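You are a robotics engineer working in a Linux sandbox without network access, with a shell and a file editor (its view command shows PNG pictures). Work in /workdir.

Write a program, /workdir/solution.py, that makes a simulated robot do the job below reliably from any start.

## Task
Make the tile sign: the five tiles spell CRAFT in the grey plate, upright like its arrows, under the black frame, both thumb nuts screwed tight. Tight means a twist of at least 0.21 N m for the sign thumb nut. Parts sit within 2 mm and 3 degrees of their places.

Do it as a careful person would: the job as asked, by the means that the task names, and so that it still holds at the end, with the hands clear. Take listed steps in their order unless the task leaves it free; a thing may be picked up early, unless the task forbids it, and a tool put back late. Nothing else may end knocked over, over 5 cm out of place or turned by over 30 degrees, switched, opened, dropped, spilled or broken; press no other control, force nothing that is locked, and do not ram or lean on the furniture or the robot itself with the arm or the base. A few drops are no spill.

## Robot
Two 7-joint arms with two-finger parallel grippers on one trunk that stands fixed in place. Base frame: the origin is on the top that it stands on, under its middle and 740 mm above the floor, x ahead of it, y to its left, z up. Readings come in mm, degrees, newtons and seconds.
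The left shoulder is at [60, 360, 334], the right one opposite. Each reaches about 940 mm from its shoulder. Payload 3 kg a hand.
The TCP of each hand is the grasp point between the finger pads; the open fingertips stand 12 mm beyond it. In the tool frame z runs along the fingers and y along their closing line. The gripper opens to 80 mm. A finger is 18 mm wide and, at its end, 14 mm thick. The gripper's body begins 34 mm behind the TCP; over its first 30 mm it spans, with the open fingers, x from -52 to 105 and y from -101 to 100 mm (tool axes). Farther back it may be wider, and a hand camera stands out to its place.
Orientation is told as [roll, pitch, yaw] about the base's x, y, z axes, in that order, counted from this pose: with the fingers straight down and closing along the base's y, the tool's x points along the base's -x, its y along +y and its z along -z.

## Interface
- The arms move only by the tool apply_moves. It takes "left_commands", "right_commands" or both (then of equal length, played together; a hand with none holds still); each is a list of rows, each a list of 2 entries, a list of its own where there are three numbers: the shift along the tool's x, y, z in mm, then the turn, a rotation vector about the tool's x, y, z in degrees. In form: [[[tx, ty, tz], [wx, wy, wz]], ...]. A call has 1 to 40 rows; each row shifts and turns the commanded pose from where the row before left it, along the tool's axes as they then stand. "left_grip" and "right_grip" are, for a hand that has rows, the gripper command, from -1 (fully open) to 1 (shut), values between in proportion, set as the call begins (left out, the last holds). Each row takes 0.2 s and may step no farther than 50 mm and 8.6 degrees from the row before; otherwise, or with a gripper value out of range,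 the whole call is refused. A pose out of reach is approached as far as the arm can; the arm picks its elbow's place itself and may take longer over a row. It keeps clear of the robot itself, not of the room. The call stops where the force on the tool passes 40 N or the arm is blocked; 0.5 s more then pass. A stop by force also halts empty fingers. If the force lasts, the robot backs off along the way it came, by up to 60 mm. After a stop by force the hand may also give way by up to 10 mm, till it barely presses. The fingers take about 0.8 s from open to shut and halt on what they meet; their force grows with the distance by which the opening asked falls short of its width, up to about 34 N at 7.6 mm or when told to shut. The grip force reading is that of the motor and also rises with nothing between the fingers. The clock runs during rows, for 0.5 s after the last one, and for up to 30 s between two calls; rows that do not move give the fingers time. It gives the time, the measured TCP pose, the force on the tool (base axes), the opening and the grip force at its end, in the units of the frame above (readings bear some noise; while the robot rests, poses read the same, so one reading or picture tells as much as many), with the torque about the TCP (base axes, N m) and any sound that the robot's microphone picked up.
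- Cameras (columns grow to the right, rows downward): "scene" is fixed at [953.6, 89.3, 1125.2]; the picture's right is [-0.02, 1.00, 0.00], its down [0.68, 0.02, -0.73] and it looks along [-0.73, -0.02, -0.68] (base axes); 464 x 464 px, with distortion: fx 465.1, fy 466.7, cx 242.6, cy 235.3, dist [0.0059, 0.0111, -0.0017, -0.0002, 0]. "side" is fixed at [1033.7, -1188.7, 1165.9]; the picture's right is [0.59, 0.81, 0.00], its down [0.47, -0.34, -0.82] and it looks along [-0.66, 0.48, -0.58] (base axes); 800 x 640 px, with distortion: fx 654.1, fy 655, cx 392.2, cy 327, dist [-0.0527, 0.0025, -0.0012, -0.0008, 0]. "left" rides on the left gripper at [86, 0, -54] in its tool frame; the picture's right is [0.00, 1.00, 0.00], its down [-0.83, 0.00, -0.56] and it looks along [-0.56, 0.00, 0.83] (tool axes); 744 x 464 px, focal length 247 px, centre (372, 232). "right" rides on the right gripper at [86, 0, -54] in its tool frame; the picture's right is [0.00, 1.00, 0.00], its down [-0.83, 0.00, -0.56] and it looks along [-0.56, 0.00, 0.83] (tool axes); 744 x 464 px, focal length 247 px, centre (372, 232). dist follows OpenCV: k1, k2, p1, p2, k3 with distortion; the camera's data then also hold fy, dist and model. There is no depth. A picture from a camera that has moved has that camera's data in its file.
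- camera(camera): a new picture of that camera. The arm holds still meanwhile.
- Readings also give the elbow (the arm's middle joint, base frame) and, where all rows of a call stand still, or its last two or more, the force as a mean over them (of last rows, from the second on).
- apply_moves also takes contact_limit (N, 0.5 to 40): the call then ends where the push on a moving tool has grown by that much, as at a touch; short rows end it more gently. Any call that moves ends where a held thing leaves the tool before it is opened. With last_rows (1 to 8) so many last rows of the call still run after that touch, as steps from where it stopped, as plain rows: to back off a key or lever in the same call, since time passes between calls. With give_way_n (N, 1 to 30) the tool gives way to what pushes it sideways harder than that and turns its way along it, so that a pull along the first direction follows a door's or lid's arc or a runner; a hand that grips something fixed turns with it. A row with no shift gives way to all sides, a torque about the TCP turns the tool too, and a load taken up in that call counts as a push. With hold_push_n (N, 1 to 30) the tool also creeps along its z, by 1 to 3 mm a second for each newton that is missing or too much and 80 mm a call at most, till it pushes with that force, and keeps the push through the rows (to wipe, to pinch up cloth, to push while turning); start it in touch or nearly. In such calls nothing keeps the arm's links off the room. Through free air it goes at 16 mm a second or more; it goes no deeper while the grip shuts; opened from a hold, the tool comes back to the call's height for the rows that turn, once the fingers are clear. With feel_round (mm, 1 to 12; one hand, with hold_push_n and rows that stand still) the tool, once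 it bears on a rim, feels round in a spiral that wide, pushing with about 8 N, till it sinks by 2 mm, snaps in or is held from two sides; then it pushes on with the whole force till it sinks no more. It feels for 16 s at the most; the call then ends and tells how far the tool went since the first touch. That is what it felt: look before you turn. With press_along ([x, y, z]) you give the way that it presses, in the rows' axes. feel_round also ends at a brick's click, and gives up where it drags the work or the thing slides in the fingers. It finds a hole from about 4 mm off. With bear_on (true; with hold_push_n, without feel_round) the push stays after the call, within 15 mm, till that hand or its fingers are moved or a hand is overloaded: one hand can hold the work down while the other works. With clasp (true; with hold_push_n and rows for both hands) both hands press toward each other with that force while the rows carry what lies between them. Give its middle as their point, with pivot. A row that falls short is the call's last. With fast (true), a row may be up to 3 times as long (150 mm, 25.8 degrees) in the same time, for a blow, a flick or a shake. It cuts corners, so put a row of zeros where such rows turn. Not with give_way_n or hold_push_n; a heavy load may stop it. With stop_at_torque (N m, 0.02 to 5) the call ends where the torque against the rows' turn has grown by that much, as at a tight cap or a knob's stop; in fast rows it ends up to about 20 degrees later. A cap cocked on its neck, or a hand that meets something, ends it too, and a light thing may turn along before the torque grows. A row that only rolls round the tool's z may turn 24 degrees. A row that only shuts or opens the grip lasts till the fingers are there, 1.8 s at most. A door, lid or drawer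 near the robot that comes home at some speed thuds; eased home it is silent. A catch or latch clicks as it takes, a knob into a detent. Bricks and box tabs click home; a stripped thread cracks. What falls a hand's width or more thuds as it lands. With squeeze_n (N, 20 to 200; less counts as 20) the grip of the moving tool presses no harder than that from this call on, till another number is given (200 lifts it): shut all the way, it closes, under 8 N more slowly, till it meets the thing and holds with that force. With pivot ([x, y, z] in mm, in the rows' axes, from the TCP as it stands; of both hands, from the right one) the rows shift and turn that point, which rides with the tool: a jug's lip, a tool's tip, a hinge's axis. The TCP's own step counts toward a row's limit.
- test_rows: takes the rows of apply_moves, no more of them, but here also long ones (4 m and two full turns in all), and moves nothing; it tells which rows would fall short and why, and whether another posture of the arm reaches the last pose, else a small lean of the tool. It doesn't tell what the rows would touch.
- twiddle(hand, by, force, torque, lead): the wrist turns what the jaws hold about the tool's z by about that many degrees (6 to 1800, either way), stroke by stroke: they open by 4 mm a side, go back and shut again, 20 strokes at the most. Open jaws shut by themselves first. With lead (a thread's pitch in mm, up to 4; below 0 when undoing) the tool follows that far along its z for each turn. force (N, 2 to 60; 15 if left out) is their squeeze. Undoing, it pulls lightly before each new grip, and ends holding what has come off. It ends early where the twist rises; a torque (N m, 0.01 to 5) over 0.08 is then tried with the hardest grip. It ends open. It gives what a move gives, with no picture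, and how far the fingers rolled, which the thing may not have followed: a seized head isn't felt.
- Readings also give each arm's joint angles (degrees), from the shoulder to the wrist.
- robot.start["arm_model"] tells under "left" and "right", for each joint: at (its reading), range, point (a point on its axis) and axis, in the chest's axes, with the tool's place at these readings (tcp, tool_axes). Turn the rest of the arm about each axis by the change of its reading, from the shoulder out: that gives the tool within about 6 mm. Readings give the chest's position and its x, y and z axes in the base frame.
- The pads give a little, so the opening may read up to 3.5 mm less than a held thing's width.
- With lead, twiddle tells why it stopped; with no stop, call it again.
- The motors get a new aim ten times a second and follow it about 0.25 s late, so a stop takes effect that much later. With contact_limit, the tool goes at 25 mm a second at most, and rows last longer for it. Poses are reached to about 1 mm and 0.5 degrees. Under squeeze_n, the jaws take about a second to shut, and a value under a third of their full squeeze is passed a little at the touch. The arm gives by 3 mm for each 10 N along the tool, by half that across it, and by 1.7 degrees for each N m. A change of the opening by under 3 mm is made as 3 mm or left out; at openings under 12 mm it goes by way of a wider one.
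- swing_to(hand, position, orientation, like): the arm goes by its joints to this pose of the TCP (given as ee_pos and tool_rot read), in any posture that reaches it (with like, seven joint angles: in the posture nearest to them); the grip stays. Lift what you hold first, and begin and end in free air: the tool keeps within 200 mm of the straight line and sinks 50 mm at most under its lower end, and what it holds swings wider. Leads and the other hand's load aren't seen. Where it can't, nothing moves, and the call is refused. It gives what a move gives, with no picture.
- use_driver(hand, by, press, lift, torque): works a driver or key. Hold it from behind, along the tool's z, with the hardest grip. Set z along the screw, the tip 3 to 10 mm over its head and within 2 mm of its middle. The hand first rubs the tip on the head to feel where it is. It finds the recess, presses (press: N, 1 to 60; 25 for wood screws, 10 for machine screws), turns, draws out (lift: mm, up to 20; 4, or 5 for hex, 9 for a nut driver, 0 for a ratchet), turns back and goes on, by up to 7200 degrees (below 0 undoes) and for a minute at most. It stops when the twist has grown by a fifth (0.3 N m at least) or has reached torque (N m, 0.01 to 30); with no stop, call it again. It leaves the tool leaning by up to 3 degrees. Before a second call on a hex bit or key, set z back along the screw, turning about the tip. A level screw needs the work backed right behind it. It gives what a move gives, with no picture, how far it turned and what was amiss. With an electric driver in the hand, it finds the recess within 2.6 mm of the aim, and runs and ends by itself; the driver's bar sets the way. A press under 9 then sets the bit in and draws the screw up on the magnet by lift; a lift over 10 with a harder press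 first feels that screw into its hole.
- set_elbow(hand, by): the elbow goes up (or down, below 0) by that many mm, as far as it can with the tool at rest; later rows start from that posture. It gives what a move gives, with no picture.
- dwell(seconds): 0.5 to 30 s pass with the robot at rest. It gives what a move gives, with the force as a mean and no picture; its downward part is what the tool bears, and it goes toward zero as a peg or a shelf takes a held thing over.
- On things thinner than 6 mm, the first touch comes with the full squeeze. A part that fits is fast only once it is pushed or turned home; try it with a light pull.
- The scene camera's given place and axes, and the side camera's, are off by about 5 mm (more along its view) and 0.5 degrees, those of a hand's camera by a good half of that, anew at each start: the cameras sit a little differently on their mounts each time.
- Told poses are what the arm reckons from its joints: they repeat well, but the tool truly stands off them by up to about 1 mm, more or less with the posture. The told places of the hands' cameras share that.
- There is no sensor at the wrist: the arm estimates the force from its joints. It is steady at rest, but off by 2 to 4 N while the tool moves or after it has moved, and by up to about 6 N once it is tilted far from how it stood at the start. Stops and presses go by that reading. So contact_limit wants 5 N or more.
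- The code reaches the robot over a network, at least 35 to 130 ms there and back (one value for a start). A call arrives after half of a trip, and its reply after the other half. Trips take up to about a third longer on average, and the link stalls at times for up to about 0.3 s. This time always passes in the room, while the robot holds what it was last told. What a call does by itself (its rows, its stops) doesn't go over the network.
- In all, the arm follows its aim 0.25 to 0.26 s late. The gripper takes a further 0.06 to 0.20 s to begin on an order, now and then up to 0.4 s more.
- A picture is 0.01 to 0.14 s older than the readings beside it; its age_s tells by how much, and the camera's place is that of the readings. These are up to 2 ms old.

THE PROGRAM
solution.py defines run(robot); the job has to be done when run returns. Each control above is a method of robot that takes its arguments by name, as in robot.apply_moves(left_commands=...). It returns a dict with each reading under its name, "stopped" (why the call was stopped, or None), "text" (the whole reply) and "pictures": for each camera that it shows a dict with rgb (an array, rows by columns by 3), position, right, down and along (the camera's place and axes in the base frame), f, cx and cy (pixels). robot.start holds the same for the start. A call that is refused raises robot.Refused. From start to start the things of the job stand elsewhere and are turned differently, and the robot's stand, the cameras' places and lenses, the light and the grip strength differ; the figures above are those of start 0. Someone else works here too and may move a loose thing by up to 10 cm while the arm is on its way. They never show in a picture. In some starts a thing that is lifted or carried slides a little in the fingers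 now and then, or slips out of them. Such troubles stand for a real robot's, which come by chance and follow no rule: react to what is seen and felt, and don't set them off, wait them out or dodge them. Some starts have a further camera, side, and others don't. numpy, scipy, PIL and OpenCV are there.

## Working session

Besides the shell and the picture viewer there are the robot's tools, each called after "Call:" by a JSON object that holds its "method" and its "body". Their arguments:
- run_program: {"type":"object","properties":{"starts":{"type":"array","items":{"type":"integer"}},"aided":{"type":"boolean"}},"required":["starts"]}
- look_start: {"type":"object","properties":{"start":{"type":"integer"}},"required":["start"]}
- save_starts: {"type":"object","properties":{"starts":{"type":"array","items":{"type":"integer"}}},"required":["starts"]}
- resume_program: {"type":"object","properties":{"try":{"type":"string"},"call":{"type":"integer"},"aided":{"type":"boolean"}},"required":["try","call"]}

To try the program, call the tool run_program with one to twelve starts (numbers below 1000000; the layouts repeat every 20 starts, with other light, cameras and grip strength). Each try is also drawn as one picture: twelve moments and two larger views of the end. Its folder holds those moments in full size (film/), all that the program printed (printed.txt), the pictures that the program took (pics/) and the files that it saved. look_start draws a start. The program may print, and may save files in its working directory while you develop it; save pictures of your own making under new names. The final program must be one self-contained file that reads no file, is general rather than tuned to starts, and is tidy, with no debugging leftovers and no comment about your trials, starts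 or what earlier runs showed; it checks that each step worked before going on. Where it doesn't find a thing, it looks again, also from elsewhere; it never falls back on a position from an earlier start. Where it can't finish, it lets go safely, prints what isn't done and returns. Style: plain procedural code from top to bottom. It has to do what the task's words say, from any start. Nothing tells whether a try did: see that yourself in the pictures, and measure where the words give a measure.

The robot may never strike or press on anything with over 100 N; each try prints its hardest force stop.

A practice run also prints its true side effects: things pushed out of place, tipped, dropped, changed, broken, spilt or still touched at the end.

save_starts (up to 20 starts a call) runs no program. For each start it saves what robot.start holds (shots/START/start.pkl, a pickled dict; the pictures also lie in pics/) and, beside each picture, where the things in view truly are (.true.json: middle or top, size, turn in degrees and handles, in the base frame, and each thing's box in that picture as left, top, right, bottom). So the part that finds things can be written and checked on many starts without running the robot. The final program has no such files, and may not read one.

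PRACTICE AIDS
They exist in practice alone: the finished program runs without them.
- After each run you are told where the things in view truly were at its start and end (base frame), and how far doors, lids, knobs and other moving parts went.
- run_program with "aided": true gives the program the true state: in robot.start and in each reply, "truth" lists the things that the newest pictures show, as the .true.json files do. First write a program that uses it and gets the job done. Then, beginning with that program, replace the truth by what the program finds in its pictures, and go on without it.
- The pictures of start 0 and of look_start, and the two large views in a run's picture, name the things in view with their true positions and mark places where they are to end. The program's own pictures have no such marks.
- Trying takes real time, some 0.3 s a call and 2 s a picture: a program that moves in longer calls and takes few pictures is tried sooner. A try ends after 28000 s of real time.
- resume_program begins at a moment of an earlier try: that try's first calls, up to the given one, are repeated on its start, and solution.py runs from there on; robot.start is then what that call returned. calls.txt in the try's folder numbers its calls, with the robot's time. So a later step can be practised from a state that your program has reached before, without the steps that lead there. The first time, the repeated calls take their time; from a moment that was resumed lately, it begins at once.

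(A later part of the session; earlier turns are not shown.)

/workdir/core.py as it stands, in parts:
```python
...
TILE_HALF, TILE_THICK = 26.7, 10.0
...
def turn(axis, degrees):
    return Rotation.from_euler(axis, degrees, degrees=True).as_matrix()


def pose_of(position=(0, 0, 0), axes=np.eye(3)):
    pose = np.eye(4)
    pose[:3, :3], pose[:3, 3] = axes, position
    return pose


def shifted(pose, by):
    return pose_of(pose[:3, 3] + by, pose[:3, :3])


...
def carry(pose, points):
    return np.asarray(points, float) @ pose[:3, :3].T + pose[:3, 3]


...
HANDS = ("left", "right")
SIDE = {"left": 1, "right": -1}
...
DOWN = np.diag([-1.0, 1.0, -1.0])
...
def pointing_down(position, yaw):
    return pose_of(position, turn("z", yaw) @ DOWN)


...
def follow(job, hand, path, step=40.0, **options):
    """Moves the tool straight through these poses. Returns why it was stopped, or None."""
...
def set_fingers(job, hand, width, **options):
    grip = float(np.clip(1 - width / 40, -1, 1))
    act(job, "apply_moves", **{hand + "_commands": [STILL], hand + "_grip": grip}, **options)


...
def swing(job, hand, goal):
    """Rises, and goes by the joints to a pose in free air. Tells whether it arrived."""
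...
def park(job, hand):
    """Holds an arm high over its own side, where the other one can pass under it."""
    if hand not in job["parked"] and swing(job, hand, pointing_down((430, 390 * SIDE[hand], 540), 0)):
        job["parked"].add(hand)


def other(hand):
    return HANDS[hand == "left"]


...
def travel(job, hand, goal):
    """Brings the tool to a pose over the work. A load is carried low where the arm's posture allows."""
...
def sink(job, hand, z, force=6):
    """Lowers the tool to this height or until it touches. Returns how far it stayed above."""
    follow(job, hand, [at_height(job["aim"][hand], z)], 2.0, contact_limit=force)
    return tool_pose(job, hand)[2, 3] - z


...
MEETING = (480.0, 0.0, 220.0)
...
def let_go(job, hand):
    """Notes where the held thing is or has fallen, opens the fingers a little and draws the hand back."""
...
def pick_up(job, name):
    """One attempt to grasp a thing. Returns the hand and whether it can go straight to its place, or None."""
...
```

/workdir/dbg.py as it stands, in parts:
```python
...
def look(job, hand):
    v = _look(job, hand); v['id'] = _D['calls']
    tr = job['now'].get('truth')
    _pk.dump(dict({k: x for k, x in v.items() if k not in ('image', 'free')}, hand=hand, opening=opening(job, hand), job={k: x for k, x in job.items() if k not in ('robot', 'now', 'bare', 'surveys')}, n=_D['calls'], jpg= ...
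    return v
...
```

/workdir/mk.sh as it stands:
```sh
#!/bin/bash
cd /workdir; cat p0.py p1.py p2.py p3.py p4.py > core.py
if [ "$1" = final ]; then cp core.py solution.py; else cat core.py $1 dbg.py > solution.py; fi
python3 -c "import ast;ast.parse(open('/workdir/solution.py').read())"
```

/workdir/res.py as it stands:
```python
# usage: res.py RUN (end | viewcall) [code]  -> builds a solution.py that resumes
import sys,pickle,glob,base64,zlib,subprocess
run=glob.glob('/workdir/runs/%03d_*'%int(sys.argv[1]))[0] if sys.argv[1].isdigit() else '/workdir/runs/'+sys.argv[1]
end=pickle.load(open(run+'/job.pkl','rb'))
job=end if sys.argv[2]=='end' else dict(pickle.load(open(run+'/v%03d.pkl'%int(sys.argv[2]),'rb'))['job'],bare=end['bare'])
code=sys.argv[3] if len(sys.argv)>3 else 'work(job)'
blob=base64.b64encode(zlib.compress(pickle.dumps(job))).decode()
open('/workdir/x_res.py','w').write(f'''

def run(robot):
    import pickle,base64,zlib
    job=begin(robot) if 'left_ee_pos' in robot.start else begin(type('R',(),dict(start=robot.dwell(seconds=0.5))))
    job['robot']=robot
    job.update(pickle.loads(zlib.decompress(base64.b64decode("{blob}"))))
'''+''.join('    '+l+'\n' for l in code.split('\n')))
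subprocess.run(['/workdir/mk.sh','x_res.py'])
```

Call:
{"method": "run_program", "body": {"starts": [143,144,149,152,157,158,162,167,169,179,198,180], "aided": false}}

```text
start 143: the program ran to its end; ended at 492 s after 309 calls; force stops 0; side effects: none; picture: runs/039_start143/film.png
truly, at the start (base frame, mm): sign plate middle [255.0, -61.0, 19.0], turned -88.0 degrees; purple letter tile middle [366.0, 195.0, 20.0], turned -99.0 degrees; green letter tile middle [380.0, 284.0, 20.0], turned -9.0 degrees; yellow letter tile middle [277.0, 209.0, 20.0], turned -99.0 degrees; red letter tile middle [368.0, -347.0, 20.0], turned 172.0 degrees; blue letter tile middle [356.0, -436.0, 20.0], turned -98.0 degrees; sign frame middle [405.0, -53.0, 23.0], turned -95.0 degrees; sign thumb nut middle [264.0, 328.0, 16.0], turned -8.0 degrees; sign thumb nut middle [257.0, -349.0, 16.0], turned -144.0 degrees; right tile board middle [317.0, -385.0, 8.0], turned -98.0 degrees; frame rest board middle [405.0, -53.0, 10.0], turned -95.0 degrees; left tile board middle [329.0, 246.0, 8.0], turned -99.0 degrees; first print browser page middle [363.0, -792.0, 553.0], turned to -44.0 degrees (shut -55.0, open 55.0)
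truly, at the end (base frame, mm): sign plate middle [254.0, -60.0, 19.0], turned -88.0 degrees; purple letter tile middle [258.0, -176.0, 16.0], turned -88.0 degrees; green letter tile middle [254.0, -61.0, 16.0], turned -89.0 degrees; yellow letter tile middle [252.0, -3.0, 16.0], turned -88.0 degrees; red letter tile middle [251.0, 56.0, 16.0], turned -88.0 degrees; blue letter tile middle [256.0, -118.0, 16.0], turned -88.0 degrees; sign frame middle [254.0, -60.0, 24.0], turned -89.0 degrees; sign thumb nut middle [250.0, 99.0, 34.0], turned -134.0 degrees; sign thumb nut middle [259.0, -220.0, 34.0], turned -137.0 degrees; first print browser page middle [363.0, -792.0, 553.0], turned to -44.0 degrees (shut -55.0, open 55.0)
truly, parts that move: first print browser page turns from -55 (shut) to 55 (open) degrees: -44 at the start, -44 to -44 on the way, -44 at the end
                                                                                                                                                                                                                                                                                                                                                                                                                                                                                                                                                                                                                                                                                                                                                                                                                                                                                                                                                                                                                                                                                                                                                                                                                                                                                                                                                                                                                                                                                                                                                                     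                                                                                                                                                                                                                                                                                                                                                                                                                                                                                                                                                                                                                                                                                                                                                                                                                                                                                                         
END ['C', 'R', 'A', 'F', 'T', 'frame', 'first nut', 'second nut'] {'first nut': -1, 'second nut': 1} 309 calls 559 s

start 144: the program ran to its end; ended at 502 s after 344 calls; force stops 0; side effects: none; picture: runs/039_start144/film.png
truly, at the start (base frame, mm): sign plate middle [252.0, 25.0, 19.0], turned -85.0 degrees; purple letter tile middle [381.0, 275.0, 20.0], turned -88.0 degrees; green letter tile middle [377.0, 365.0, 20.0], turned 2.0 degrees; yellow letter tile middle [291.0, 271.0, 20.0], turned -88.0 degrees; red letter tile middle [341.0, -274.0, 20.0], turned 179.0 degrees; blue letter tile middle [340.0, -364.0, 20.0], turned -91.0 degrees; sign frame middle [388.0, 18.0, 23.0], turned -86.0 degrees; sign thumb nut middle [390.0, 464.0, 8.0], turned 172.0 degrees; sign thumb nut middle [276.0, -261.0, 16.0], turned 122.0 degrees; right tile board middle [295.0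, -319.0, 8.0], turned -91.0 degrees; left tile board middle [334.0, 318.0, 8.0], turned -88.0 degrees; frame rest board middle [388.0, 18.0, 10.0], turned -86.0 degrees
truly, at the end (base frame, mm): sign plate middle [253.0, 23.0, 19.0], turned -85.0 degrees; purple letter tile middle [264.0, -92.0, 16.0], turned -85.0 degrees; green letter tile middle [253.0, 23.0, 16.0], turned -85.0 degrees; yellow letter tile middle [248.0, 81.0, 16.0], turned -85.0 degrees; red letter tile middle [243.0, 139.0, 16.0], turned -85.0 degrees; blue letter tile middle [258.0, -35.0, 16.0], turned -84.0 degrees; sign frame middle [254.0, 23.0, 24.0], turned -85.0 degrees; sign thumb nut middle [268.0, -136.0, 34.0], turned -66.0 degrees; sign thumb nut middle [239.0, 183.0, 34.0], turned -83.0 degrees; first print browser page middle [363.0, -692.0, 553.0], turned to -44.0 degrees (shut -55.0, open 55.0); second print browser page middle [346.0, -757.0, 553.0], turned to -36.0 degrees (shut -55.0, open 55.0)
truly, parts that move: first print browser page turns from -55 (shut) to 55 (open) degrees: -44 at the start, -44 to -44 on the way, -44 at the end; second print browser page turns from -55 (shut) to 55 (open) degrees: -36 at the start, -36 to -36 on the way, -36 at the end
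                                                                                                                                                                                                                                                                                                                                                                                                                                                                                                                                                                                                                                                                                                                                                                                                                                                                                                                                                                                                                                                                                                                                                                                                                                                                                                                                                                                                                                                                                                                                                                                                                                                                                                                                                                                                                                                                                                                                                                                                                                                                                                                                                                                                                                                                                                                                                                                                                                                                              
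END ['C', 'R', 'A', 'F', 'T', 'frame', 'first nut', 'second nut'] {'first nut': 1, 'second nut': -1} 344 calls 596 s

start 149: the program ran to its end; ended at 576 s after 372 calls; force stops 0; side effects: none; picture: runs/039_start149/film.png
truly, at the start (base frame, mm): sign plate middle [399.0, 38.0, 19.0], turned 87.0 degrees; purple letter tile middle [271.0, -271.0, 20.0], turned 116.0 degrees; green letter tile middle [310.0, -352.0, 20.0], turned -154.0 degrees; yellow letter tile middle [352.0, -231.0, 20.0], turned 116.0 degrees; red letter tile middle [288.0, 308.0, 20.0], turned -10.0 degrees; blue letter tile middle [303.0, 397.0, 20.0], turned 80.0 degrees; sign frame middle [274.0, 44.0, 23.0], turned 89.0 degrees; sign thumb nut middle [369.0, -381.0, 12.0], turned -143.0 degrees; sign thumb nut middle [351.0, 325.0, 16.0], turned 61.0 degrees; right tile board middle [339.0, 345.0, 8.0], turned 80.0 degrees
truly, at the end (base frame, mm): sign plate middle [399.0, 34.0, 19.0], turned 87.0 degrees; purple letter tile middle [406.0, 150.0, 16.0], turned 87.0 degrees; green letter tile middle [399.0, 34.0, 16.0], turned 87.0 degrees; yellow letter tile middle [397.0, -24.0, 16.0], turned 87.0 degrees; red letter tile middle [393.0, -82.0, 16.0], turned 87.0 degrees; blue letter tile middle [403.0, 92.0, 16.0], turned 87.0 degrees; sign frame middle [400.0, 34.0, 24.0], turned 87.0 degrees; sign thumb nut middle [408.0, 194.0, 34.0], turned -27.0 degrees; sign thumb nut middle [391.0, -126.0, 34.0], turned -158.0 degrees; first print browser page middle [287.0, 742.0, 553.0], turned to -44.0 degrees (shut -55.0, open 55.0); second print browser page middle [304.0, 807.0, 553.0], turned to -36.0 degrees (shut -55.0, open 55.0)
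truly, parts that move: first print browser page turns from -55 (shut) to 55 (open) degrees: -44 at the start, -44 to -44 on the way, -44 at the end; second print browser page turns from -55 (shut) to 55 (open) degrees: -36 at the start, -36 to -36 on the way, -36 at the end
                                                                                                                                                                                                                                                                                                                                                                                                                                                                                                                                                                                                                                                                                                                                                                                                                                                                                                                                                                                                                                                                                                                                                                                                                                                                                                                                                                                                                                                                                                                                                                                                                                                                                                                                                                                                                                                                                                                                                                                                                                                                                                                                                                                                            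                                                                                                                                                                                                                                                                  
END ['C', 'R', 'A', 'F', 'T', 'frame', 'first nut', 'second nut'] {'first nut': -1, 'second nut': 1} 372 calls 658 s

start 152: the program ran to its end; ended at 568 s after 395 calls; force stops 0; side effects: none; picture: runs/039_start152/film.png
truly, at the start (base frame, mm): sign plate middle [400.0, 124.0, 19.0], turned 86.0 degrees; purple letter tile middle [278.0, -145.0, 20.0], turned 82.0 degrees; green letter tile middle [265.0, -234.0, 20.0], turned 172.0 degrees; yellow letter tile middle [367.0, -158.0, 20.0], turned 82.0 degrees; red letter tile middle [285.0, 385.0, 20.0], turned 0.0 degrees; blue letter tile middle [285.0, 475.0, 20.0], turned 90.0 degrees; sign frame middle [244.0, 114.0, 23.0], turned 93.0 degrees; sign thumb nut middle [341.0, -274.0, 16.0], turned -147.0 degrees; sign thumb nut middle [373.0, 442.0, 16.0], turned 136.0 degrees; right tile board middle [330.0, 430.0, 8.0], turned 90.0 degrees
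truly, at the end (base frame, mm): sign plate middle [400.0, 126.0, 19.0], turned 85.0 degrees; purple letter tile middle [409.0, 241.0, 16.0], turned 85.0 degrees; green letter tile middle [401.0, 126.0, 16.0], turned 85.0 degrees; yellow letter tile middle [396.0, 68.0, 16.0], turned 86.0 degrees; red letter tile middle [391.0, 10.0, 16.0], turned 85.0 degrees; blue letter tile middle [405.0, 184.0, 16.0], turned 85.0 degrees; sign frame middle [400.0, 126.0, 24.0], turned 85.0 degrees; sign thumb nut middle [388.0, -34.0, 34.0], turned 149.0 degrees; sign thumb nut middle [413.0, 285.0, 34.0], turned 161.0 degrees
                                                                                                                                                                                                                                                                                                                                                                                                                                                                                                                                                                                                                                                                                                                                                                                                                                                                                                                                                                                                                                                                                                                                                                                                                                                                                                                                                                                                                                                                                                                                                                                                                                                                                                                                                                                                                                              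                                                                                                                                                                                                                                                                                                                                                                                                                                                                                                                                                                                                                                
END ['C', 'R', 'A', 'F', 'T', 'frame', 'first nut', 'second nut'] {'first nut': 1, 'second nut': -1} 395 calls 646 s

start 157: the program ran to its end; ended at 576 s after 379 calls; force stops 0; side effects: none; picture: runs/039_start157/film.png
truly, at the start (base frame, mm): sign plate middle [386.0, 93.0, 19.0], turned 94.0 degrees; purple letter tile middle [274.0, -184.0, 20.0], turned 93.0 degrees; green letter tile middle [279.0, -274.0, 20.0], turned -177.0 degrees; yellow letter tile middle [364.0, -180.0, 20.0], turned 93.0 degrees; red letter tile middle [315.0, 352.0, 20.0], turned -8.0 degrees; blue letter tile middle [328.0, 441.0, 20.0], turned 82.0 degrees; sign frame middle [217.0, 77.0, 23.0], turned 75.0 degrees; sign thumb nut middle [404.0, -297.0, 16.0], turned -6.0 degrees; sign thumb nut middle [412.0, 313.0, 16.0], turned 93.0 degrees; right tile board middle [366.0, 391.0, 8.0], turned 82.0 degrees; left tile board middle [322.0, -227.0, 8.0], turned 93.0 degrees; frame rest board middle [217.0, 77.0, 10.0], turned 75.0 degrees
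truly, at the end (base frame, mm): sign plate middle [387.0, 91.0, 19.0], turned 94.0 degrees; purple letter tile middle [380.0, 208.0, 16.0], turned 94.0 degrees; green letter tile middle [387.0, 91.0, 16.0], turned 94.0 degrees; yellow letter tile middle [391.0, 34.0, 16.0], turned 94.0 degrees; red letter tile middle [395.0, -24.0, 16.0], turned 94.0 degrees; blue letter tile middle [384.0, 150.0, 16.0], turned 94.0 degrees; sign frame middle [387.0, 92.0, 24.0], turned 94.0 degrees; sign thumb nut middle [376.0, 251.0, 34.0], turned 80.0 degrees; sign thumb nut middle [398.0, -68.0, 34.0], turned -122.0 degrees; first print browser page middle [287.0, 792.0, 553.0], turned to -44.0 degrees (shut -55.0, open 55.0)
truly, parts that move: first print browser page turns from -55 (shut) to 55 (open) degrees: -44 at the start, -44 to -44 on the way, -44 at the end
                                                                                                                                                                                                                                                                                                                                                                                                                                                                                                                                                                                                                                                                                                                                                                                                                                                                                                                                                                                                                                                                                                                                                                                                                                                                                                                                                                                                                                                                                                                                                                                   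                                                                                                                                                                                                                                                                                                                                                                                                                                                                                                                                                                                                                                                                                                                                                                                                                                                                                           
END ['C', 'R', 'A', 'F', 'T', 'frame', 'first nut', 'second nut'] {'first nut': -1, 'second nut': 1} 379 calls 703 s

start 158: the program ran to its end; ended at 609 s after 371 calls; force stops 0; side effects: none; picture: runs/039_start158/film.png
truly, at the start (base frame, mm): sign plate middle [264.0, -57.0, 19.0], turned -89.0 degrees; purple letter tile middle [367.0, 206.0, 20.0], turned -80.0 degrees; green letter tile middle [353.0, 294.0, 20.0], turned 10.0 degrees; yellow letter tile middle [279.0, 191.0, 20.0], turned -80.0 degrees; red letter tile middle [368.0, -369.0, 20.0], turned 160.0 degrees; blue letter tile middle [337.0, -454.0, 20.0], turned -110.0 degrees; sign frame middle [415.0, -73.0, 23.0], turned -100.0 degrees; sign thumb nut middle [235.0, 326.0, 13.0], turned 45.0 degrees; sign thumb nut middle [252.0, -332.0, 16.0], turned 128.0 degrees; right tile board middle [311.0, -396.0,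 8.0], turned -110.0 degrees; frame rest board middle [415.0, -73.0, 10.0], turned -100.0 degrees; left tile board middle [316.0, 243.0, 8.0], turned -80.0 degrees
truly, at the end (base frame, mm): sign plate middle [263.0, -58.0, 19.0], turned -89.0 degrees; purple letter tile middle [266.0, -174.0, 16.0], turned -89.0 degrees; green letter tile middle [264.0, -59.0, 16.0], turned -89.0 degrees; yellow letter tile middle [262.0, 0.0, 16.0], turned -89.0 degrees; red letter tile middle [261.0, 57.0, 16.0], turned -89.0 degrees; blue letter tile middle [265.0, -117.0, 16.0], turned -89.0 degrees; sign frame middle [264.0, -59.0, 24.0], turned -89.0 degrees; sign thumb nut middle [260.0, 102.0, 34.0], turned 105.0 degrees; sign thumb nut middle [266.0, -218.0, 34.0], turned 6.0 degrees; first print browser page middle [363.0, -792.0, 553.0], turned to -44.0 degrees (shut -55.0, open 55.0)
truly, parts that move: first print browser page turns from -55 (shut) to 55 (open) degrees: -44 at the start, -44 to -44 on the way, -44 at the end
                                                                                                                                                                                                                                                                                                                                                                                                                                                                                                                                                                                                                                                                                                                                                                                                                                                                                                                                                                                                                                                                                                                                                                                                                                                                                                                                                                                                     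                                                                                                                                                                                                                                                                                                                                                                                                                                                                                                                                                                                                                                                                                                                                                                                                                                                                                                                                                                                                                                                                         
END ['C', 'R', 'A', 'F', 'T', 'frame', 'first nut', 'second nut'] {'first nut': 1, 'second nut': -1} 371 calls 687 s

start 162: the program ran to its end; ended at 584 s after 386 calls; force stops 0; side effects: none; picture: runs/039_start162/film.png
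truly, at the start (base frame, mm): sign plate middle [262.0, 41.0, 19.0], turned -93.0 degrees; purple letter tile middle [397.0, 302.0, 20.0], turned -93.0 degrees; green letter tile middle [401.0, 392.0, 20.0], turned -3.0 degrees; yellow letter tile middle [307.0, 307.0, 20.0], turned -93.0 degrees; red letter tile middle [360.0, -265.0, 20.0], turned 177.0 degrees; blue letter tile middle [355.0, -355.0, 20.0], turned -93.0 degrees; sign frame middle [410.0, 59.0, 23.0], turned -82.0 degrees; sign thumb nut middle [304.0, 434.0, 16.0], turned 41.0 degrees; sign thumb nut middle [260.0, -273.0, 16.0], turned 164.0 degrees; left tile board middle [354.0, 349.0, 8.0], turned -93.0 degrees; right tile board middle [312.0, -308.0, 8.0], turned -93.0 degrees; frame rest board middle [410.0, 59.0, 10.0], turned -82.0 degrees
truly, at the end (base frame, mm): sign plate middle [262.0, 40.0, 19.0], turned -93.0 degrees; purple letter tile middle [256.0, -76.0, 16.0], turned -93.0 degrees; green letter tile middle [262.0, 40.0, 16.0], turned -93.0 degrees; yellow letter tile middle [266.0, 97.0, 16.0], turned -93.0 degrees; red letter tile middle [269.0, 155.0, 16.0], turned -93.0 degrees; blue letter tile middle [259.0, -18.0, 16.0], turned -93.0 degrees; sign frame middle [263.0, 39.0, 24.0], turned -93.0 degrees; sign thumb nut middle [254.0, -120.0, 34.0], turned -85.0 degrees; sign thumb nut middle [271.0, 199.0, 34.0], turned 164.0 degrees; first print browser page middle [363.0, -692.0, 553.0], turned to -44.0 degrees (shut -55.0, open 55.0); second print browser page middle [346.0, -757.0, 553.0], turned to -36.0 degrees (shut -55.0, open 55.0)
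truly, parts that move: first print browser page turns from -55 (shut) to 55 (open) degrees: -44 at the start, -44 to -44 on the way, -44 at the end; second print browser page turns from -55 (shut) to 55 (open) degrees: -36 at the start, -36 to -36 on the way, -36 at the end
                                                                                                                                                                                                                                                                                                                                                                                                                                                                                                                                                                                                                                                                                                                                                                                                                                                                                                                                                                                                                                                                                                                                                                                                                                                                                                                                                                                                                                                                                                                                                                                                                                                                                                                                                                                                                                                                                                                                                                                                                                                                                                                                                                                                            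                                                                                                                                                                                                                                                                  
END ['C', 'R', 'A', 'F', 'T', 'frame', 'first nut', 'second nut'] {'first nut': 1, 'second nut': -1} 386 calls 633 s

start 167: the program ran to its end; ended at 499 s after 333 calls; force stops 0; side effects: none; picture: runs/039_start167/film.png
truly, at the start (base frame, mm): sign plate middle [404.0, 65.0, 19.0], turned 83.0 degrees; purple letter tile middle [285.0, -185.0, 20.0], turned 90.0 degrees; green letter tile middle [285.0, -275.0, 20.0], turned -180.0 degrees; yellow letter tile middle [375.0, -185.0, 20.0], turned 90.0 degrees; red letter tile middle [284.0, 357.0, 20.0], turned -2.0 degrees; blue letter tile middle [287.0, 447.0, 20.0], turned 88.0 degrees; sign frame middle [265.0, 79.0, 23.0], turned 93.0 degrees; sign thumb nut middle [225.0, -322.0, 8.0], turned 85.0 degrees; sign thumb nut middle [393.0, 351.0, 16.0], turned -174.0 degrees; right tile board middle [330.0, 401.0, 8.0], turned 88.0 degrees; frame rest board middle [265.0, 79.0, 10.0], turned 93.0 degrees; left tile board middle [330.0, -230.0, 8.0], turned 90.0 degrees
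truly, at the end (base frame, mm): sign plate middle [404.0, 66.0, 19.0], turned 82.0 degrees; purple letter tile middle [419.0, 181.0, 16.0], turned 82.0 degrees; green letter tile middle [404.0, 66.0, 16.0], turned 82.0 degrees; yellow letter tile middle [397.0, 8.0, 16.0], turned 83.0 degrees; red letter tile middle [389.0, -49.0, 16.0], turned 83.0 degrees; blue letter tile middle [412.0, 124.0, 16.0], turned 82.0 degrees; sign frame middle [404.0, 66.0, 24.0], turned 82.0 degrees; sign thumb nut middle [383.0, -93.0, 34.0], turned 72.0 degrees; sign thumb nut middle [425.0, 224.0, 34.0], turned 82.0 degrees; first print browser page middle [287.0, 792.0, 553.0], turned to -44.0 degrees (shut -55.0, open 55.0)
truly, parts that move: first print browser page turns from -55 (shut) to 55 (open) degrees: -44 at the start, -44 to -44 on the way, -44 at the end
                                                                                                                                                                                                                                                                                                                                                                                                                                                                                                                                                                                                                                                                                                                                                                                                                                                                                                                                                                                                                                                                                                                                                                                                                                                                                                                                                                                                                                                                                                                                                                                      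                                                                                                                                                                                                                                                                                                                                                                                                                                                                                                                                                                                                                                                                                                                                                                                                                                                                                        
END ['C', 'R', 'A', 'F', 'T', 'frame', 'first nut', 'second nut'] {'first nut': 1, 'second nut': -1} 333 calls 567 s

start 169: the program ran to its end; ended at 545 s after 359 calls; force stops 0; side effects: none; picture: runs/039_start169/film.png
truly, at the start (base frame, mm): sign plate middle [399.0, 38.0, 19.0], turned 87.0 degrees; purple letter tile middle [271.0, -271.0, 20.0], turned 116.0 degrees; green letter tile middle [310.0, -352.0, 20.0], turned -154.0 degrees; yellow letter tile middle [352.0, -231.0, 20.0], turned 116.0 degrees; red letter tile middle [288.0, 308.0, 20.0], turned -10.0 degrees; blue letter tile middle [303.0, 397.0, 20.0], turned 80.0 degrees; sign frame middle [274.0, 44.0, 23.0], turned 89.0 degrees; sign thumb nut middle [369.0, -381.0, 12.0], turned -143.0 degrees; sign thumb nut middle [351.0, 325.0, 16.0], turned 61.0 degrees; right tile board middle [339.0, 345.0, 8.0], turned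 80.0 degrees; frame rest board middle [274.0, 44.0, 10.0], turned 89.0 degrees; left tile board middle [331.0, -291.0, 8.0], turned 116.0 degrees
truly, at the end (base frame, mm): sign plate middle [399.0, 39.0, 19.0], turned 87.0 degrees; purple letter tile middle [405.0, 155.0, 16.0], turned 87.0 degrees; green letter tile middle [400.0, 39.0, 16.0], turned 87.0 degrees; yellow letter tile middle [397.0, -18.0, 16.0], turned 87.0 degrees; red letter tile middle [394.0, -76.0, 16.0], turned 87.0 degrees; blue letter tile middle [402.0, 97.0, 16.0], turned 87.0 degrees; sign frame middle [400.0, 40.0, 24.0], turned 87.0 degrees; sign thumb nut middle [407.0, 199.0, 34.0], turned -26.0 degrees; sign thumb nut middle [391.0, -121.0, 34.0], turned -159.0 degrees; first print browser page middle [287.0, 742.0, 553.0], turned to -44.0 degrees (shut -55.0, open 55.0); second print browser page middle [304.0, 807.0, 553.0], turned to -36.0 degrees (shut -55.0, open 55.0)
truly, parts that move: first print browser page turns from -55 (shut) to 55 (open) degrees: -44 at the start, -44 to -44 on the way, -44 at the end; second print browser page turns from -55 (shut) to 55 (open) degrees: -36 at the start, -36 to -36 on the way, -36 at the end
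                                                                                                                                                                                                                                                                                                                                                                                                                                                                                                                                                                                                                                                                                                                                                                                                                                                                                                                                                                                                                                                                                                                                                                                                                                                                                                                                                                                                                                                                                                                                                                                                                                                                                                                                                                                                                                                                                                                                                                                                                                                                                                                                                                                                                                                                                                                                                                                                                                                                              
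END ['C', 'R', 'A', 'F', 'T', 'frame', 'first nut', 'second nut'] {'first nut': -1, 'second nut': 1} 359 calls 622 s

start 179: the program ran to its end; ended at 589 s after 418 calls; force stops 0; side effects: none; picture: runs/039_start179/film.png
truly, at the start (base frame, mm): sign plate middle [389.0, -78.0, 19.0], turned 93.0 degrees; purple letter tile middle [256.0, -334.0, 20.0], turned 95.0 degrees; green letter tile middle [265.0, -424.0, 20.0], turned -175.0 degrees; yellow letter tile middle [346.0, -326.0, 20.0], turned 95.0 degrees; red letter tile middle [275.0, 168.0, 20.0], turned -1.0 degrees; blue letter tile middle [277.0, 258.0, 20.0], turned 89.0 degrees; sign frame middle [265.0, -75.0, 23.0], turned 90.0 degrees; sign thumb nut middle [270.0, -279.0, 11.0], turned -179.0 degrees; sign thumb nut middle [356.0, 189.0, 16.0], turned -128.0 degrees; left tile board middle [305.0, -375.0, 8.0], turned 95.0 degrees; right tile board middle [321.0, 213.0, 8.0], turned 89.0 degrees; frame rest board middle [265.0, -75.0, 10.0], turned 90.0 degrees
truly, at the end (base frame, mm): sign plate middle [389.0, -80.0, 19.0], turned 93.0 degrees; purple letter tile middle [383.0, 36.0, 16.0], turned 93.0 degrees; green letter tile middle [389.0, -79.0, 16.0], turned 93.0 degrees; yellow letter tile middle [393.0, -138.0, 16.0], turned 93.0 degrees; red letter tile middle [395.0, -196.0, 16.0], turned 93.0 degrees; blue letter tile middle [387.0, -22.0, 16.0], turned 93.0 degrees; sign frame middle [389.0, -80.0, 24.0], turned 93.0 degrees; sign thumb nut middle [397.0, -239.0, 34.0], turned -180.0 degrees; sign thumb nut middle [381.0, 80.0, 34.0], turned 165.0 degrees; first print browser page middle [287.0, 642.0, 553.0], turned to -44.0 degrees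 (shut -55.0, open 55.0); second print browser page middle [304.0, 707.0, 553.0], turned to -36.0 degrees (shut -55.0, open 55.0)
truly, parts that move: first print browser page turns from -55 (shut) to 55 (open) degrees: -44 at the start, -44 to -44 on the way, -44 at the end; second print browser page turns from -55 (shut) to 55 (open) degrees: -36 at the start, -36 to -36 on the way, -36 at the end
                                                                                                                                                                                                                                                                                                                                                                                                                                                                                                                                                                                                                                                                                                                                                                                                                                                                                                                                                                                                                                                                                                                                                                                                                                                                                                                                                                                                                                                                                                                                                                                                                                                                                                                                                                                                                                                                                                                                                                                                                                                                          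                                                                                                                                                                                                                                                                                                                                                                                                    
END ['C', 'R', 'A', 'F', 'T', 'frame', 'first nut', 'second nut'] {'first nut': 1, 'second nut': -1} 418 calls 696 s

start 198: the program ran to its end; ended at 680 s after 473 calls; force stops 0; side effects: none; picture: runs/039_start198/film.png
truly, at the start (base frame, mm): sign plate middle [264.0, -57.0, 19.0], turned -89.0 degrees; purple letter tile middle [367.0, 206.0, 20.0], turned -80.0 degrees; green letter tile middle [353.0, 294.0, 20.0], turned 10.0 degrees; yellow letter tile middle [279.0, 191.0, 20.0], turned -80.0 degrees; red letter tile middle [368.0, -369.0, 20.0], turned 160.0 degrees; blue letter tile middle [337.0, -454.0, 20.0], turned -110.0 degrees; sign frame middle [415.0, -73.0, 23.0], turned -100.0 degrees; sign thumb nut middle [235.0, 326.0, 13.0], turned 45.0 degrees; sign thumb nut middle [252.0, -332.0, 16.0], turned 128.0 degrees; right tile board middle [311.0, -396.0, 8.0], turned -110.0 degrees; frame rest board middle [415.0, -73.0, 10.0], turned -100.0 degrees; left tile board middle [316.0, 243.0, 8.0], turned -80.0 degrees
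truly, at the end (base frame, mm): sign plate middle [265.0, -54.0, 19.0], turned -89.0 degrees; purple letter tile middle [267.0, -170.0, 16.0], turned -89.0 degrees; green letter tile middle [265.0, -54.0, 16.0], turned -89.0 degrees; yellow letter tile middle [264.0, 4.0, 16.0], turned -89.0 degrees; red letter tile middle [263.0, 62.0, 16.0], turned -89.0 degrees; blue letter tile middle [266.0, -113.0, 16.0], turned -89.0 degrees; sign frame middle [266.0, -55.0, 24.0], turned -89.0 degrees; sign thumb nut middle [263.0, 106.0, 34.0], turned -135.0 degrees; sign thumb nut middle [267.0, -214.0, 34.0], turned 2.0 degrees; first print browser page middle [363.0, -792.0, 553.0], turned to -44.0 degrees (shut -55.0, open 55.0)
truly, parts that move: first print browser page turns from -55 (shut) to 55 (open) degrees: -44 at the start, -44 to -44 on the way, -44 at the end
                                                                                                                                                                                                                                                                                                                                                                                                                                                                                                                                                                                                                                                                                                                                                                                                                                                                                                                                                                                                                                                                                                                                                                                                                                                                                                                                                                                                                                                                                                                                                                        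                                                                                                                                                                                                                                                                                                                                                                                                                                                                                                                                                                                                                                                                                                                                                                                                                                                                                                      
END ['C', 'R', 'A', 'F', 'T', 'frame', 'first nut', 'second nut'] {'first nut': 1, 'second nut': -1} 473 calls 735 s

start 180: the program ran to its end; ended at 607 s after 391 calls; force stops 0; side effects: none; picture: runs/039_start180/film.png
truly, at the start (base frame, mm): sign plate middle [345.0, 45.0, 19.0], turned 90.0 degrees; purple letter tile middle [207.0, -268.0, 20.0], turned 105.0 degrees; green letter tile middle [229.0, -355.0, 20.0], turned -165.0 degrees; yellow letter tile middle [294.0, -245.0, 20.0], turned 105.0 degrees; red letter tile middle [229.0, 299.0, 20.0], turned -6.0 degrees; blue letter tile middle [238.0, 388.0, 20.0], turned 84.0 degrees; sign frame middle [196.0, 17.0, 23.0], turned 97.0 degrees; sign thumb nut middle [351.0, -348.0, 16.0], turned 149.0 degrees; sign thumb nut middle [312.0, 401.0, 16.0], turned 23.0 degrees; right tile board middle [278.0, 339.0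, 8.0], turned 84.0 degrees
truly, at the end (base frame, mm): sign plate middle [344.0, 44.0, 19.0], turned 90.0 degrees; purple letter tile middle [344.0, 159.0, 16.0], turned 90.0 degrees; green letter tile middle [344.0, 43.0, 16.0], turned 90.0 degrees; yellow letter tile middle [344.0, -14.0, 16.0], turned 90.0 degrees; red letter tile middle [345.0, -72.0, 16.0], turned 91.0 degrees; blue letter tile middle [344.0, 102.0, 16.0], turned 90.0 degrees; sign frame middle [345.0, 44.0, 24.0], turned 90.0 degrees; sign thumb nut middle [343.0, 204.0, 34.0], turned -149.0 degrees; sign thumb nut middle [345.0, -116.0, 34.0], turned -102.0 degrees; first print browser page middle [237.0, 742.0, 553.0], turned to -44.0 degrees (shut -55.0, open 55.0)
truly, parts that move: first print browser page turns from -55 (shut) to 55 (open) degrees: -44 at the start, -44 to -44 on the way, -44 at the end
                                                                                                                                                                                                                                                                                                                                                                                                                                                                                                                                                                                                                                                                                                                                                                                                                                                                                                                                                                                                                                                                                                                                                                                                                                                                                                                                                                                                                                                                                                                                                   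                                                                                                                                                                                                                                                                                                                                                                                                                                                                                                                                                                                                                                                                                                                                                                                                                                                                                                                           
END ['C', 'R', 'A', 'F', 'T', 'frame', 'first nut', 'second nut'] {'first nut': -1, 'second nut': 1} 391 calls 684 s
```

```bash
cd /workdir && python3 an.py 039 && cp core.py bak/core_039.py
```

```text
039_start143 frame:sink0.6,sink0.5 | first:sink1.7 | t-first:tw*4 | second:sink3.3 | t-second:tw
039_start144 frame:sink0.6,sink-0.1 | first:sink3.0 | t-first:tw*4 | second:sink3.0 | t-second:tw
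039_start149 frame:unseen,repick*2,sink-0.1,sink0.2 | first:sink3.0 | t-first:tw*2 | second:down,sink3.2,sink7.0,sink7.2,sink7.0,sink2.8 | t-second:tw
039_start152 T:!see_plate | frame:sink2.4,sink0.3,sink0.5 | first:repick,sink3.1 | t-first:tw*10 | second:sink2.9 | t-second:tw*2
039_start157 A:!lay_tile,down | frame:sink0.1,sink-0.1 | first:sink2.7 | t-first:tw*16 | second:sink2.6 | t-second:tw*3
039_start158 frame:sink0.2*2 | first:sink2.9 | t-first:tw*2 | second:down,sink5.2*2,sink2.4 | t-second:tw*3
039_start162 T:DROP,!lay_tile,down | frame:sink-0.2,sink-0.3 | first:sink2.6 | t-first:tw*3 | second:DROP,!set_nut,down,FLIP,down,sink1.4,sink3.2 | t-second:tw
039_start167 frame:repick,sink0.0,sink0.4 | first:sink3.1 | t-first:tw | second:sink2.6 | t-second:tw
039_start169 R:repick | frame:sink0.1,sink0.0 | first:sink2.8 | t-first:tw*2 | second:down,sink3.5,sink2.7 | t-second:tw*4
039_start179 C:down | T:down | frame:repick,sink-0.0,sink-0.1,sink-0.3 | first:sink3.3 | t-first:tw | second:down,sink2.4,repick,sink7.7,sink3.2 | t-second:tw
039_start180 F:down | T:down | frame:sink-0.5,sink-0.2 | first:sink2.4 | t-first:tw*6 | second:sink7.3,sink2.3 | t-second:tw
039_start198 frame:sink-0.4,sink0.5 | first:sink7.6*2,sink7.4,sink8.7,sink2.7 | t-first:tw*3 | second:repick,survey,repick,down,DROP,FLIP,down,sink2.2,sink2.9 | t-second:tw*3
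```

```bash
cd /workdir && for r in runs/039_*; do echo -n "$(basename $r): "; grep "twist_borne\|>tighten\|>screw_down" $r/printed.txt | awk '{if($1=="twist_borne") printf "%s ",$NF; else if ($1==">screw_down") printf "| "; else printf "## "}'; echo; done; ./seg 039_start157 '>tighten  first' '>bring  second' 150 | tail -62 | cut -c1-140
```

```text
039_start143: ## | 0.17 0.01 0.23 0.27 ## | 0.27 
039_start144: ## | 0.20 0.09 -0.02 0.26 ## | 0.34 
039_start149: ## | 0.04 0.25 ## | 0.25 
039_start152: ## | 0.05 -0.02 0.15 0.15 0.10 -0.03 0.20 0.12 0.02 0.27 ## | 0.00 0.29 
039_start157: ## | 0.23 0.17 0.14 -0.05 0.23 0.22 0.14 0.20 0.23 0.12 0.05 0.16 0.23 0.13 -0.02 0.39 ## | 0.01 0.12 0.25 
039_start158: ## | 0.04 0.29 ## | 0.07 0.24 0.29 
039_start162: ## | 0.13 0.02 0.30 ## | 0.26 
039_start167: ## | 0.32 ## | 0.33 
039_start169: ## | 0.04 0.30 ## | 0.16 0.06 0.01 0.33 
039_start179: ## | 0.30 ## | 0.29 
039_start180: ## | -0.01 0.23 0.22 0.10 0.05 0.33 ## | 0.36 
039_start198: ## | 0.03 0.00 0.36 ## | 0.17 0.08 0.27 
   #273 378s l apply T[397.5 -67.6 43.6|-104.0 t0.2] w40.7 q [ 32  31  18 126 -21  25 -38] F [0.0, 0.2, 1.7] G0  
  twist_borne  left = 0.23 
   #274 380s l apply T[397.6 -67.3 43.5|-111.4 t0.1] w29.2 q [ 30  31  19 126 -23  26 -44] F [1.3, -0.8, 2.5] G25 [] 
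   #275 381s l apply T[397.6 -67.3 43.5|-111.5 t0.1] w41.4 q [ 30  31  19 126 -23  26 -44] F [1.6, -1.0, 2.0] G0  
  twist_borne  left = 0.17 
   #276 383s l apply T[397.6 -67.3 43.5|-119.0 t0.1] w29.6 q [ 29  32  20 126 -25  26 -50] F [1.1, -2.8, 1.7] G24 [] 
   #277 384s l apply T[397.7 -67.3 43.5|-119.0 t0.1] w41.4 q [ 29  32  20 126 -25  26 -50] F [1.3, -2.8, 1.4] G0  
  twist_borne  left = 0.14 
   #278 386s l apply T[397.5 -67.5 43.5|-126.8 t0.1] w28.9 q [ 27  32  22 126 -26  27 -56] F [0.4, -1.8, 2.3] G22 [] 
   #279 387s l apply T[397.5 -67.5 43.4|-126.8 t0.1] w41.1 q [ 27  32  22 126 -26  27 -56] F [0.7, -1.4, 1.8] G0  
  twist_borne  left = -0.05 
   #280 389s l apply T[397.7 -67.4 43.4|-133.6 t0.3] w28.9 q [ 26  32  23 126 -28  27 -62] F [0.9, -0.2, 2.1] G22 [] 
   #281 391s l apply T[397.6 -67.4 43.3|-134.2 t0.3] w40.7 q [ 26  32  23 126 -28  27 -63] F [0.4, 0.5, 2.1] G0  
  twist_borne  left = 0.23 
   #282 393s l apply T[398.1 -67.1 43.1|-141.1 t0.1] w29.2 q [ 24  33  25 126 -30  27 -69] F [1.5, -0.3, 0.7] G25 [] 
   #283 394s l apply T[397.8 -67.3 43.1|-141.6 t0.1] w41.1 q [ 24  33  25 126 -30  27 -69] F [1.0, -0.7, 0.5] G0  
  twist_borne  left = 0.22 
   #284 396s l apply T[398.3 -67.1 43.1|-148.9 t0.1] w29.6 q [ 23  33  26 125 -31  28 -76] F [2.4, -0.3, 0.7] G24 [] 
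   #285 397s l apply T[398.3 -67.0 43.0|-148.9 t0.1] w41.4 q [ 23  33  26 125 -31  28 -76] F [2.1, -0.1, 0.5] G0  
  twist_borne  left = 0.14 
  #286 399s l apply T[398.4 -67.9 43.7|23.7 t0.3] w41.4 q [ 59  30  -7 127   9  24  69] F [1.8, -1.2, 0.0] G0  
  #287 403s l apply T[397.4 -67.8 43.7|143.2 t0.1] w29.2 q [  10   38   38  124  -45   33 -134] F [2.1, -1.5, 0.5] G22 [] 
  #288 405s l apply T[397.5 -67.3 43.8|-96.4 t0.3] w41.1 q [ 33  31  17 127 -20  25 -31] F [0.7, -0.6, 1.3] G0  
   #289 407s l apply T[397.5 -67.3 43.9|-103.9 t0.1] w28.9 q [ 32  31  18 126 -22  26 -37] F [1.8, 1.3, 1.0] G25 [] 
   #290 408s l apply T[397.6 -67.3 43.0|-104.4 t0.1] w40.7 q [ 32  31  18 126 -22  26 -37] F [0.9, 1.4, 0.6] G0  
  twist_borne  left = 0.20 
   #291 410s l apply T[397.7 -66.9 44.2|-111.1 t0.2] w29.2 q [ 30  31  19 126 -23  26 -43] F [0.5, 3.3, -0.3] G25 [] 
   #292 411s l apply T[397.5 -68.1 43.9|-111.7 t0.2] w41.1 q [ 30  31  20 126 -24  26 -43] F [0.5, 0.6, -1.2] G0  
  twist_borne  left = 0.23 
   #293 413s l apply T[397.8 -67.6 43.9|-118.8 t0.2] w29.2 q [ 28  32  21 126 -25  27 -50] F [-0.1, -0.6, 2.0] G24 [] 
   #294 414s l apply T[397.6 -67.3 44.0|-119.4 t0.2] w41.4 q [ 28  32  21 126 -25  26 -50] F [1.0, -1.1, 1.3] G0  
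  twist_borne  left = 0.12 
   #295 416s l apply T[397.7 -67.2 44.0|-126.7 t0.4] w29.2 q [ 26  32  23 126 -26  27 -57] F [2.2, -0.3, 1.5] G25 [] 
   #296 417s l apply T[397.7 -67.1 43.9|-126.7 t0.1] w41.1 q [ 27  32  22 126 -27  26 -56] F [1.6, -0.3, 1.2] G0  
  twist_borne  left = 0.05 
   #297 419s l apply T[397.3 -67.6 43.9|-133.7 t0.2] w28.9 q [ 25  32  24 126 -28  27 -62] F [0.5, -0.1, 1.3] G24 [] 
   #298 420s l apply T[397.4 -67.5 43.8|-134.3 t0.2] w40.7 q [ 25  32  24 126 -28  27 -63] F [0.9, 0.7, 1.2] G0  
  twist_borne  left = 0.16 
   #299 422s l apply T[397.4 -67.5 43.8|-141.2 t0.3] w28.9 q [ 24  33  25 125 -30  28 -69] F [0.8, -1.9, 1.1] G26 [] 
   #300 423s l apply T[397.3 -67.5 43.7|-141.7 t0.2] w41.1 q [ 24  33  25 126 -30  27 -69] F [1.6, -0.4, 1.3] G0  
  twist_borne  left = 0.23 
   #301 426s l apply T[397.7 -67.2 43.8|-149.0 t0.1] w29.2 q [ 22  33  26 125 -32  28 -75] F [1.1, -0.1, 1.1] G24 [] 
   #302 427s l apply T[397.7 -67.2 43.7|-149.0 t0.1] w41.4 q [ 22  33  26 125 -32  28 -75] F [0.9, -0.2, 0.3] G0  
  twist_borne  left = 0.13 
  #303 429s l apply T[398.5 -67.0 43.7|24.0 t0.3] w41.4 q [ 59  30  -6 127   8  24  70] F [2.0, 1.3, 1.9] G0  
  #304 433s l apply T[397.4 -68.3 43.8|142.9 t0.2] w29.2 q [  11   38   38  124  -44   33 -136] F [1.8, -4.0, -0.3] G31 [] 
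  #305 435s l apply T[398.1 -67.7 44.0|-96.5 t0.1] w41.1 q [ 33  31  17 126 -20  26 -31] F [0.3, -0.8, -1.5] G0  
   #306 437s l apply T[397.8 -67.7 43.8|-104.4 t0.1] w28.9 q [ 31  31  18 126 -22  26 -37] F [1.7, -0.7, -0.8] G29 [] 
   #307 439s l apply T[397.8 -67.7 43.7|-104.4 t0.1] w40.7 q [ 31  31  18 126 -22  26 -37] F [1.3, -0.5, -0.7] G0  
  twist_borne  left = -0.02 
   #308 441s l apply T[397.9 -67.5 43.8|-111.2 t0.2] w28.9 q [ 30  32  20 126 -24  26 -43] F [2.3, -1.0, 0.7] G32 [] 
   #309 442s l apply T[397.8 -67.5 43.7|-111.7 t0.2] w40.7 q [ 30  32  20 126 -24  26 -43] F [2.3, -0.9, 0.1] G0  
  twist_borne  left = 0.39 
 screw_down  = True 
 #310 442s l apply T[397.8 -67.5 43.7|-111.7 t0.2] w40.7 q [ 30  32  20 126 -24  26 -43] F [2.4, -0.8, 0.1] G0  
 #311 443s l apply T[397.7 -67.3 77.0|-111.7 t0.2] w40.7 q [ 28  27  23 127 -21  30 -46] F [0.7, -0.1, 0.5] G0  
  #312 445s l apply T[397.8 -67.9 77.5|-172.1 t0.3] w40.7 q [ 16  30  34 126 -32  32 -98] F [2.3, -1.1, 1.0] G0  
  #314 448s l apply T[397.8 -67.5 77.3|-21.7 t0.3] w40.7 q [ 46  25   5 128  -5  28  34] F [1.6, -1.0, 1.9] G0  
  see_plate  v313 = True P[387.1 91.4 10.9|94.3 t0.0]
 see_on_stud  left first nut = True 
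tighten  = True 
>bring  second nut  
```

```bash
cd /workdir && ./lg 039_start143 120 | grep -n "spot  first nut\|REFUSED" | head; cat > x_edge.txt <<'EOF'
job["tried"].clear()
name="first nut"
job["where"][name]=pose_of(NUTPOS)
hand,_=pick_up(job,name)
taker=other(hand)
middle, offer = pointing_down(MEETING, 0), pose_of(MEETING, turn("XZ", SIDE[hand] * np.array([90, 135])))
swing(job,hand,middle); set_fingers(job,taker,50); swing(job,hand,offer)
far_face = carry(np.linalg.inv(job["grasp"][hand]), (0, 0, -TILE_THICK))
take = offer @ pose_of(far_face + (0, 0, 3.5), DOWN @ turn("z", 90 * SIDE[hand]))
G=pose_of((0,0,-5), DOWN @ turn("y",-50)) @ pose_of((0,0,-7))
take=take@np.linalg.inv(pointing_down((0,0,3.5),0))@G
print(swing(job,taker,take@pose_of((0,0,-60))), follow(job,taker,[take],5.0,contact_limit=12))
set_fingers(job,taker,0); set_fingers(job,hand,50); follow(job,hand,[job["aim"][hand]@pose_of((0,0,-70))],15.0)
job["held"][hand]=None; job["held"][taker]=name; job["grasp"][taker]=G
park(job,hand); swing(job,taker,middle)
tool=pose_of((540,-150*SIDE[hand],14.6),turn("z",20)@DOWN@turn("y",40))@pose_of((0,0,-7))
follow(job,taker,[shifted(tool,(0,0,80)),shifted(tool,(0,0,10))],15.0)
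sink(job,taker,tool[2,3]-1)
set_fingers(job,taker,34); let_go(job,taker)
look(job,taker)
for yaw,z in ((20,66),(110,66),(-70,66),(-160,66),(65,135),(0,300)):
    if travel(job,taker,pointing_down((*tool[:2,3],z),yaw)): look(job,taker)
for hand in HANDS: park(job,hand)
EOF
```

```text
10: spot  first nut v2 (390 300.00 22) 300 0 = P[256.3 332.5 23.2|-0.0 t0.0] 
421:  spot  first nut v195 [256.29 332.47  23.21] 25 = P[263.7 327.9 23.0|0.0 t0.0] 
```

```bash
cd /workdir && python3 res.py 039_start143 195 "$(sed 's/NUTPOS/(263.7,327.9,23.0)/' x_edge.txt)"; sed -n '195p' runs/039_start143/calls.txt
```

```text
195 267.3 s camera
```

Call:
{"method": "resume_program", "body": {"try": "039_start143", "call": 195, "aided": true}}

```text
start 143: the program ran to its end; ended at 354 s after 59 calls; force stops 0; side effects: ts nut0 on the floor; picture: runs/040_start143/film.png
truly, at the start (base frame, mm): sign plate middle [255.0, -61.0, 19.0], turned -88.0 degrees; purple letter tile middle [366.0, 195.0, 20.0], turned -99.0 degrees; green letter tile middle [380.0, 284.0, 20.0], turned -9.0 degrees; yellow letter tile middle [277.0, 209.0, 20.0], turned -99.0 degrees; red letter tile middle [368.0, -347.0, 20.0], turned 172.0 degrees; blue letter tile middle [356.0, -436.0, 20.0], turned -98.0 degrees; sign frame middle [405.0, -53.0, 23.0], turned -95.0 degrees; sign thumb nut middle [264.0, 328.0, 16.0], turned -8.0 degrees; sign thumb nut middle [257.0, -349.0, 16.0], turned -144.0 degrees; right tile board middle [317.0, -385.0, 8.0], turned -98.0 degrees; frame rest board middle [405.0, -53.0, 10.0], turned -95.0 degrees; left tile board middle [329.0, 246.0, 8.0], turned -99.0 degrees; first print browser page middle [363.0, -792.0, 553.0], turned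 to -44.0 degrees (shut -55.0, open 55.0)
truly, at the end (base frame, mm): sign plate middle [255.0, -61.0, 19.0], turned -88.0 degrees; purple letter tile middle [260.0, -176.0, 16.0], turned -88.0 degrees; green letter tile middle [255.0, -61.0, 16.0], turned -88.0 degrees; yellow letter tile middle [254.0, -3.0, 16.0], turned -88.0 degrees; red letter tile middle [252.0, 56.0, 16.0], turned -88.0 degrees; blue letter tile middle [257.0, -119.0, 16.0], turned -88.0 degrees; sign frame middle [256.0, -60.0, 24.0], turned -88.0 degrees; sign thumb nut middle [930.0, -26.0, -732.0], turned -104.0 degrees; sign thumb nut middle [257.0, -349.0, 16.0], turned -144.0 degrees; first print browser page middle [363.0, -792.0, 553.0], turned to -44.0 degrees (shut -55.0, open 55.0)
truly, parts that move: first print browser page turns from -55 (shut) to 55 (open) degrees: -44 at the start, -44 to -44 on the way, -44 at the end
                                                                                                                                                                                                                                                                                                                                                                                                                                                                                                                                                                                                                                                                                                                                                                                                                                                                                                                                                                                                                                                                                                                                                                                                                                                                                                                                                                                                                                                                                                                        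                                                                                                                                                                                                                                                                                                                                                                                                                                                                                                                                                                                                                                                                                                                                                                                                                                                                                                                                                                                                                   
END ['C', 'R', 'A', 'F', 'T', 'frame'] {} 59 calls 63 s
```

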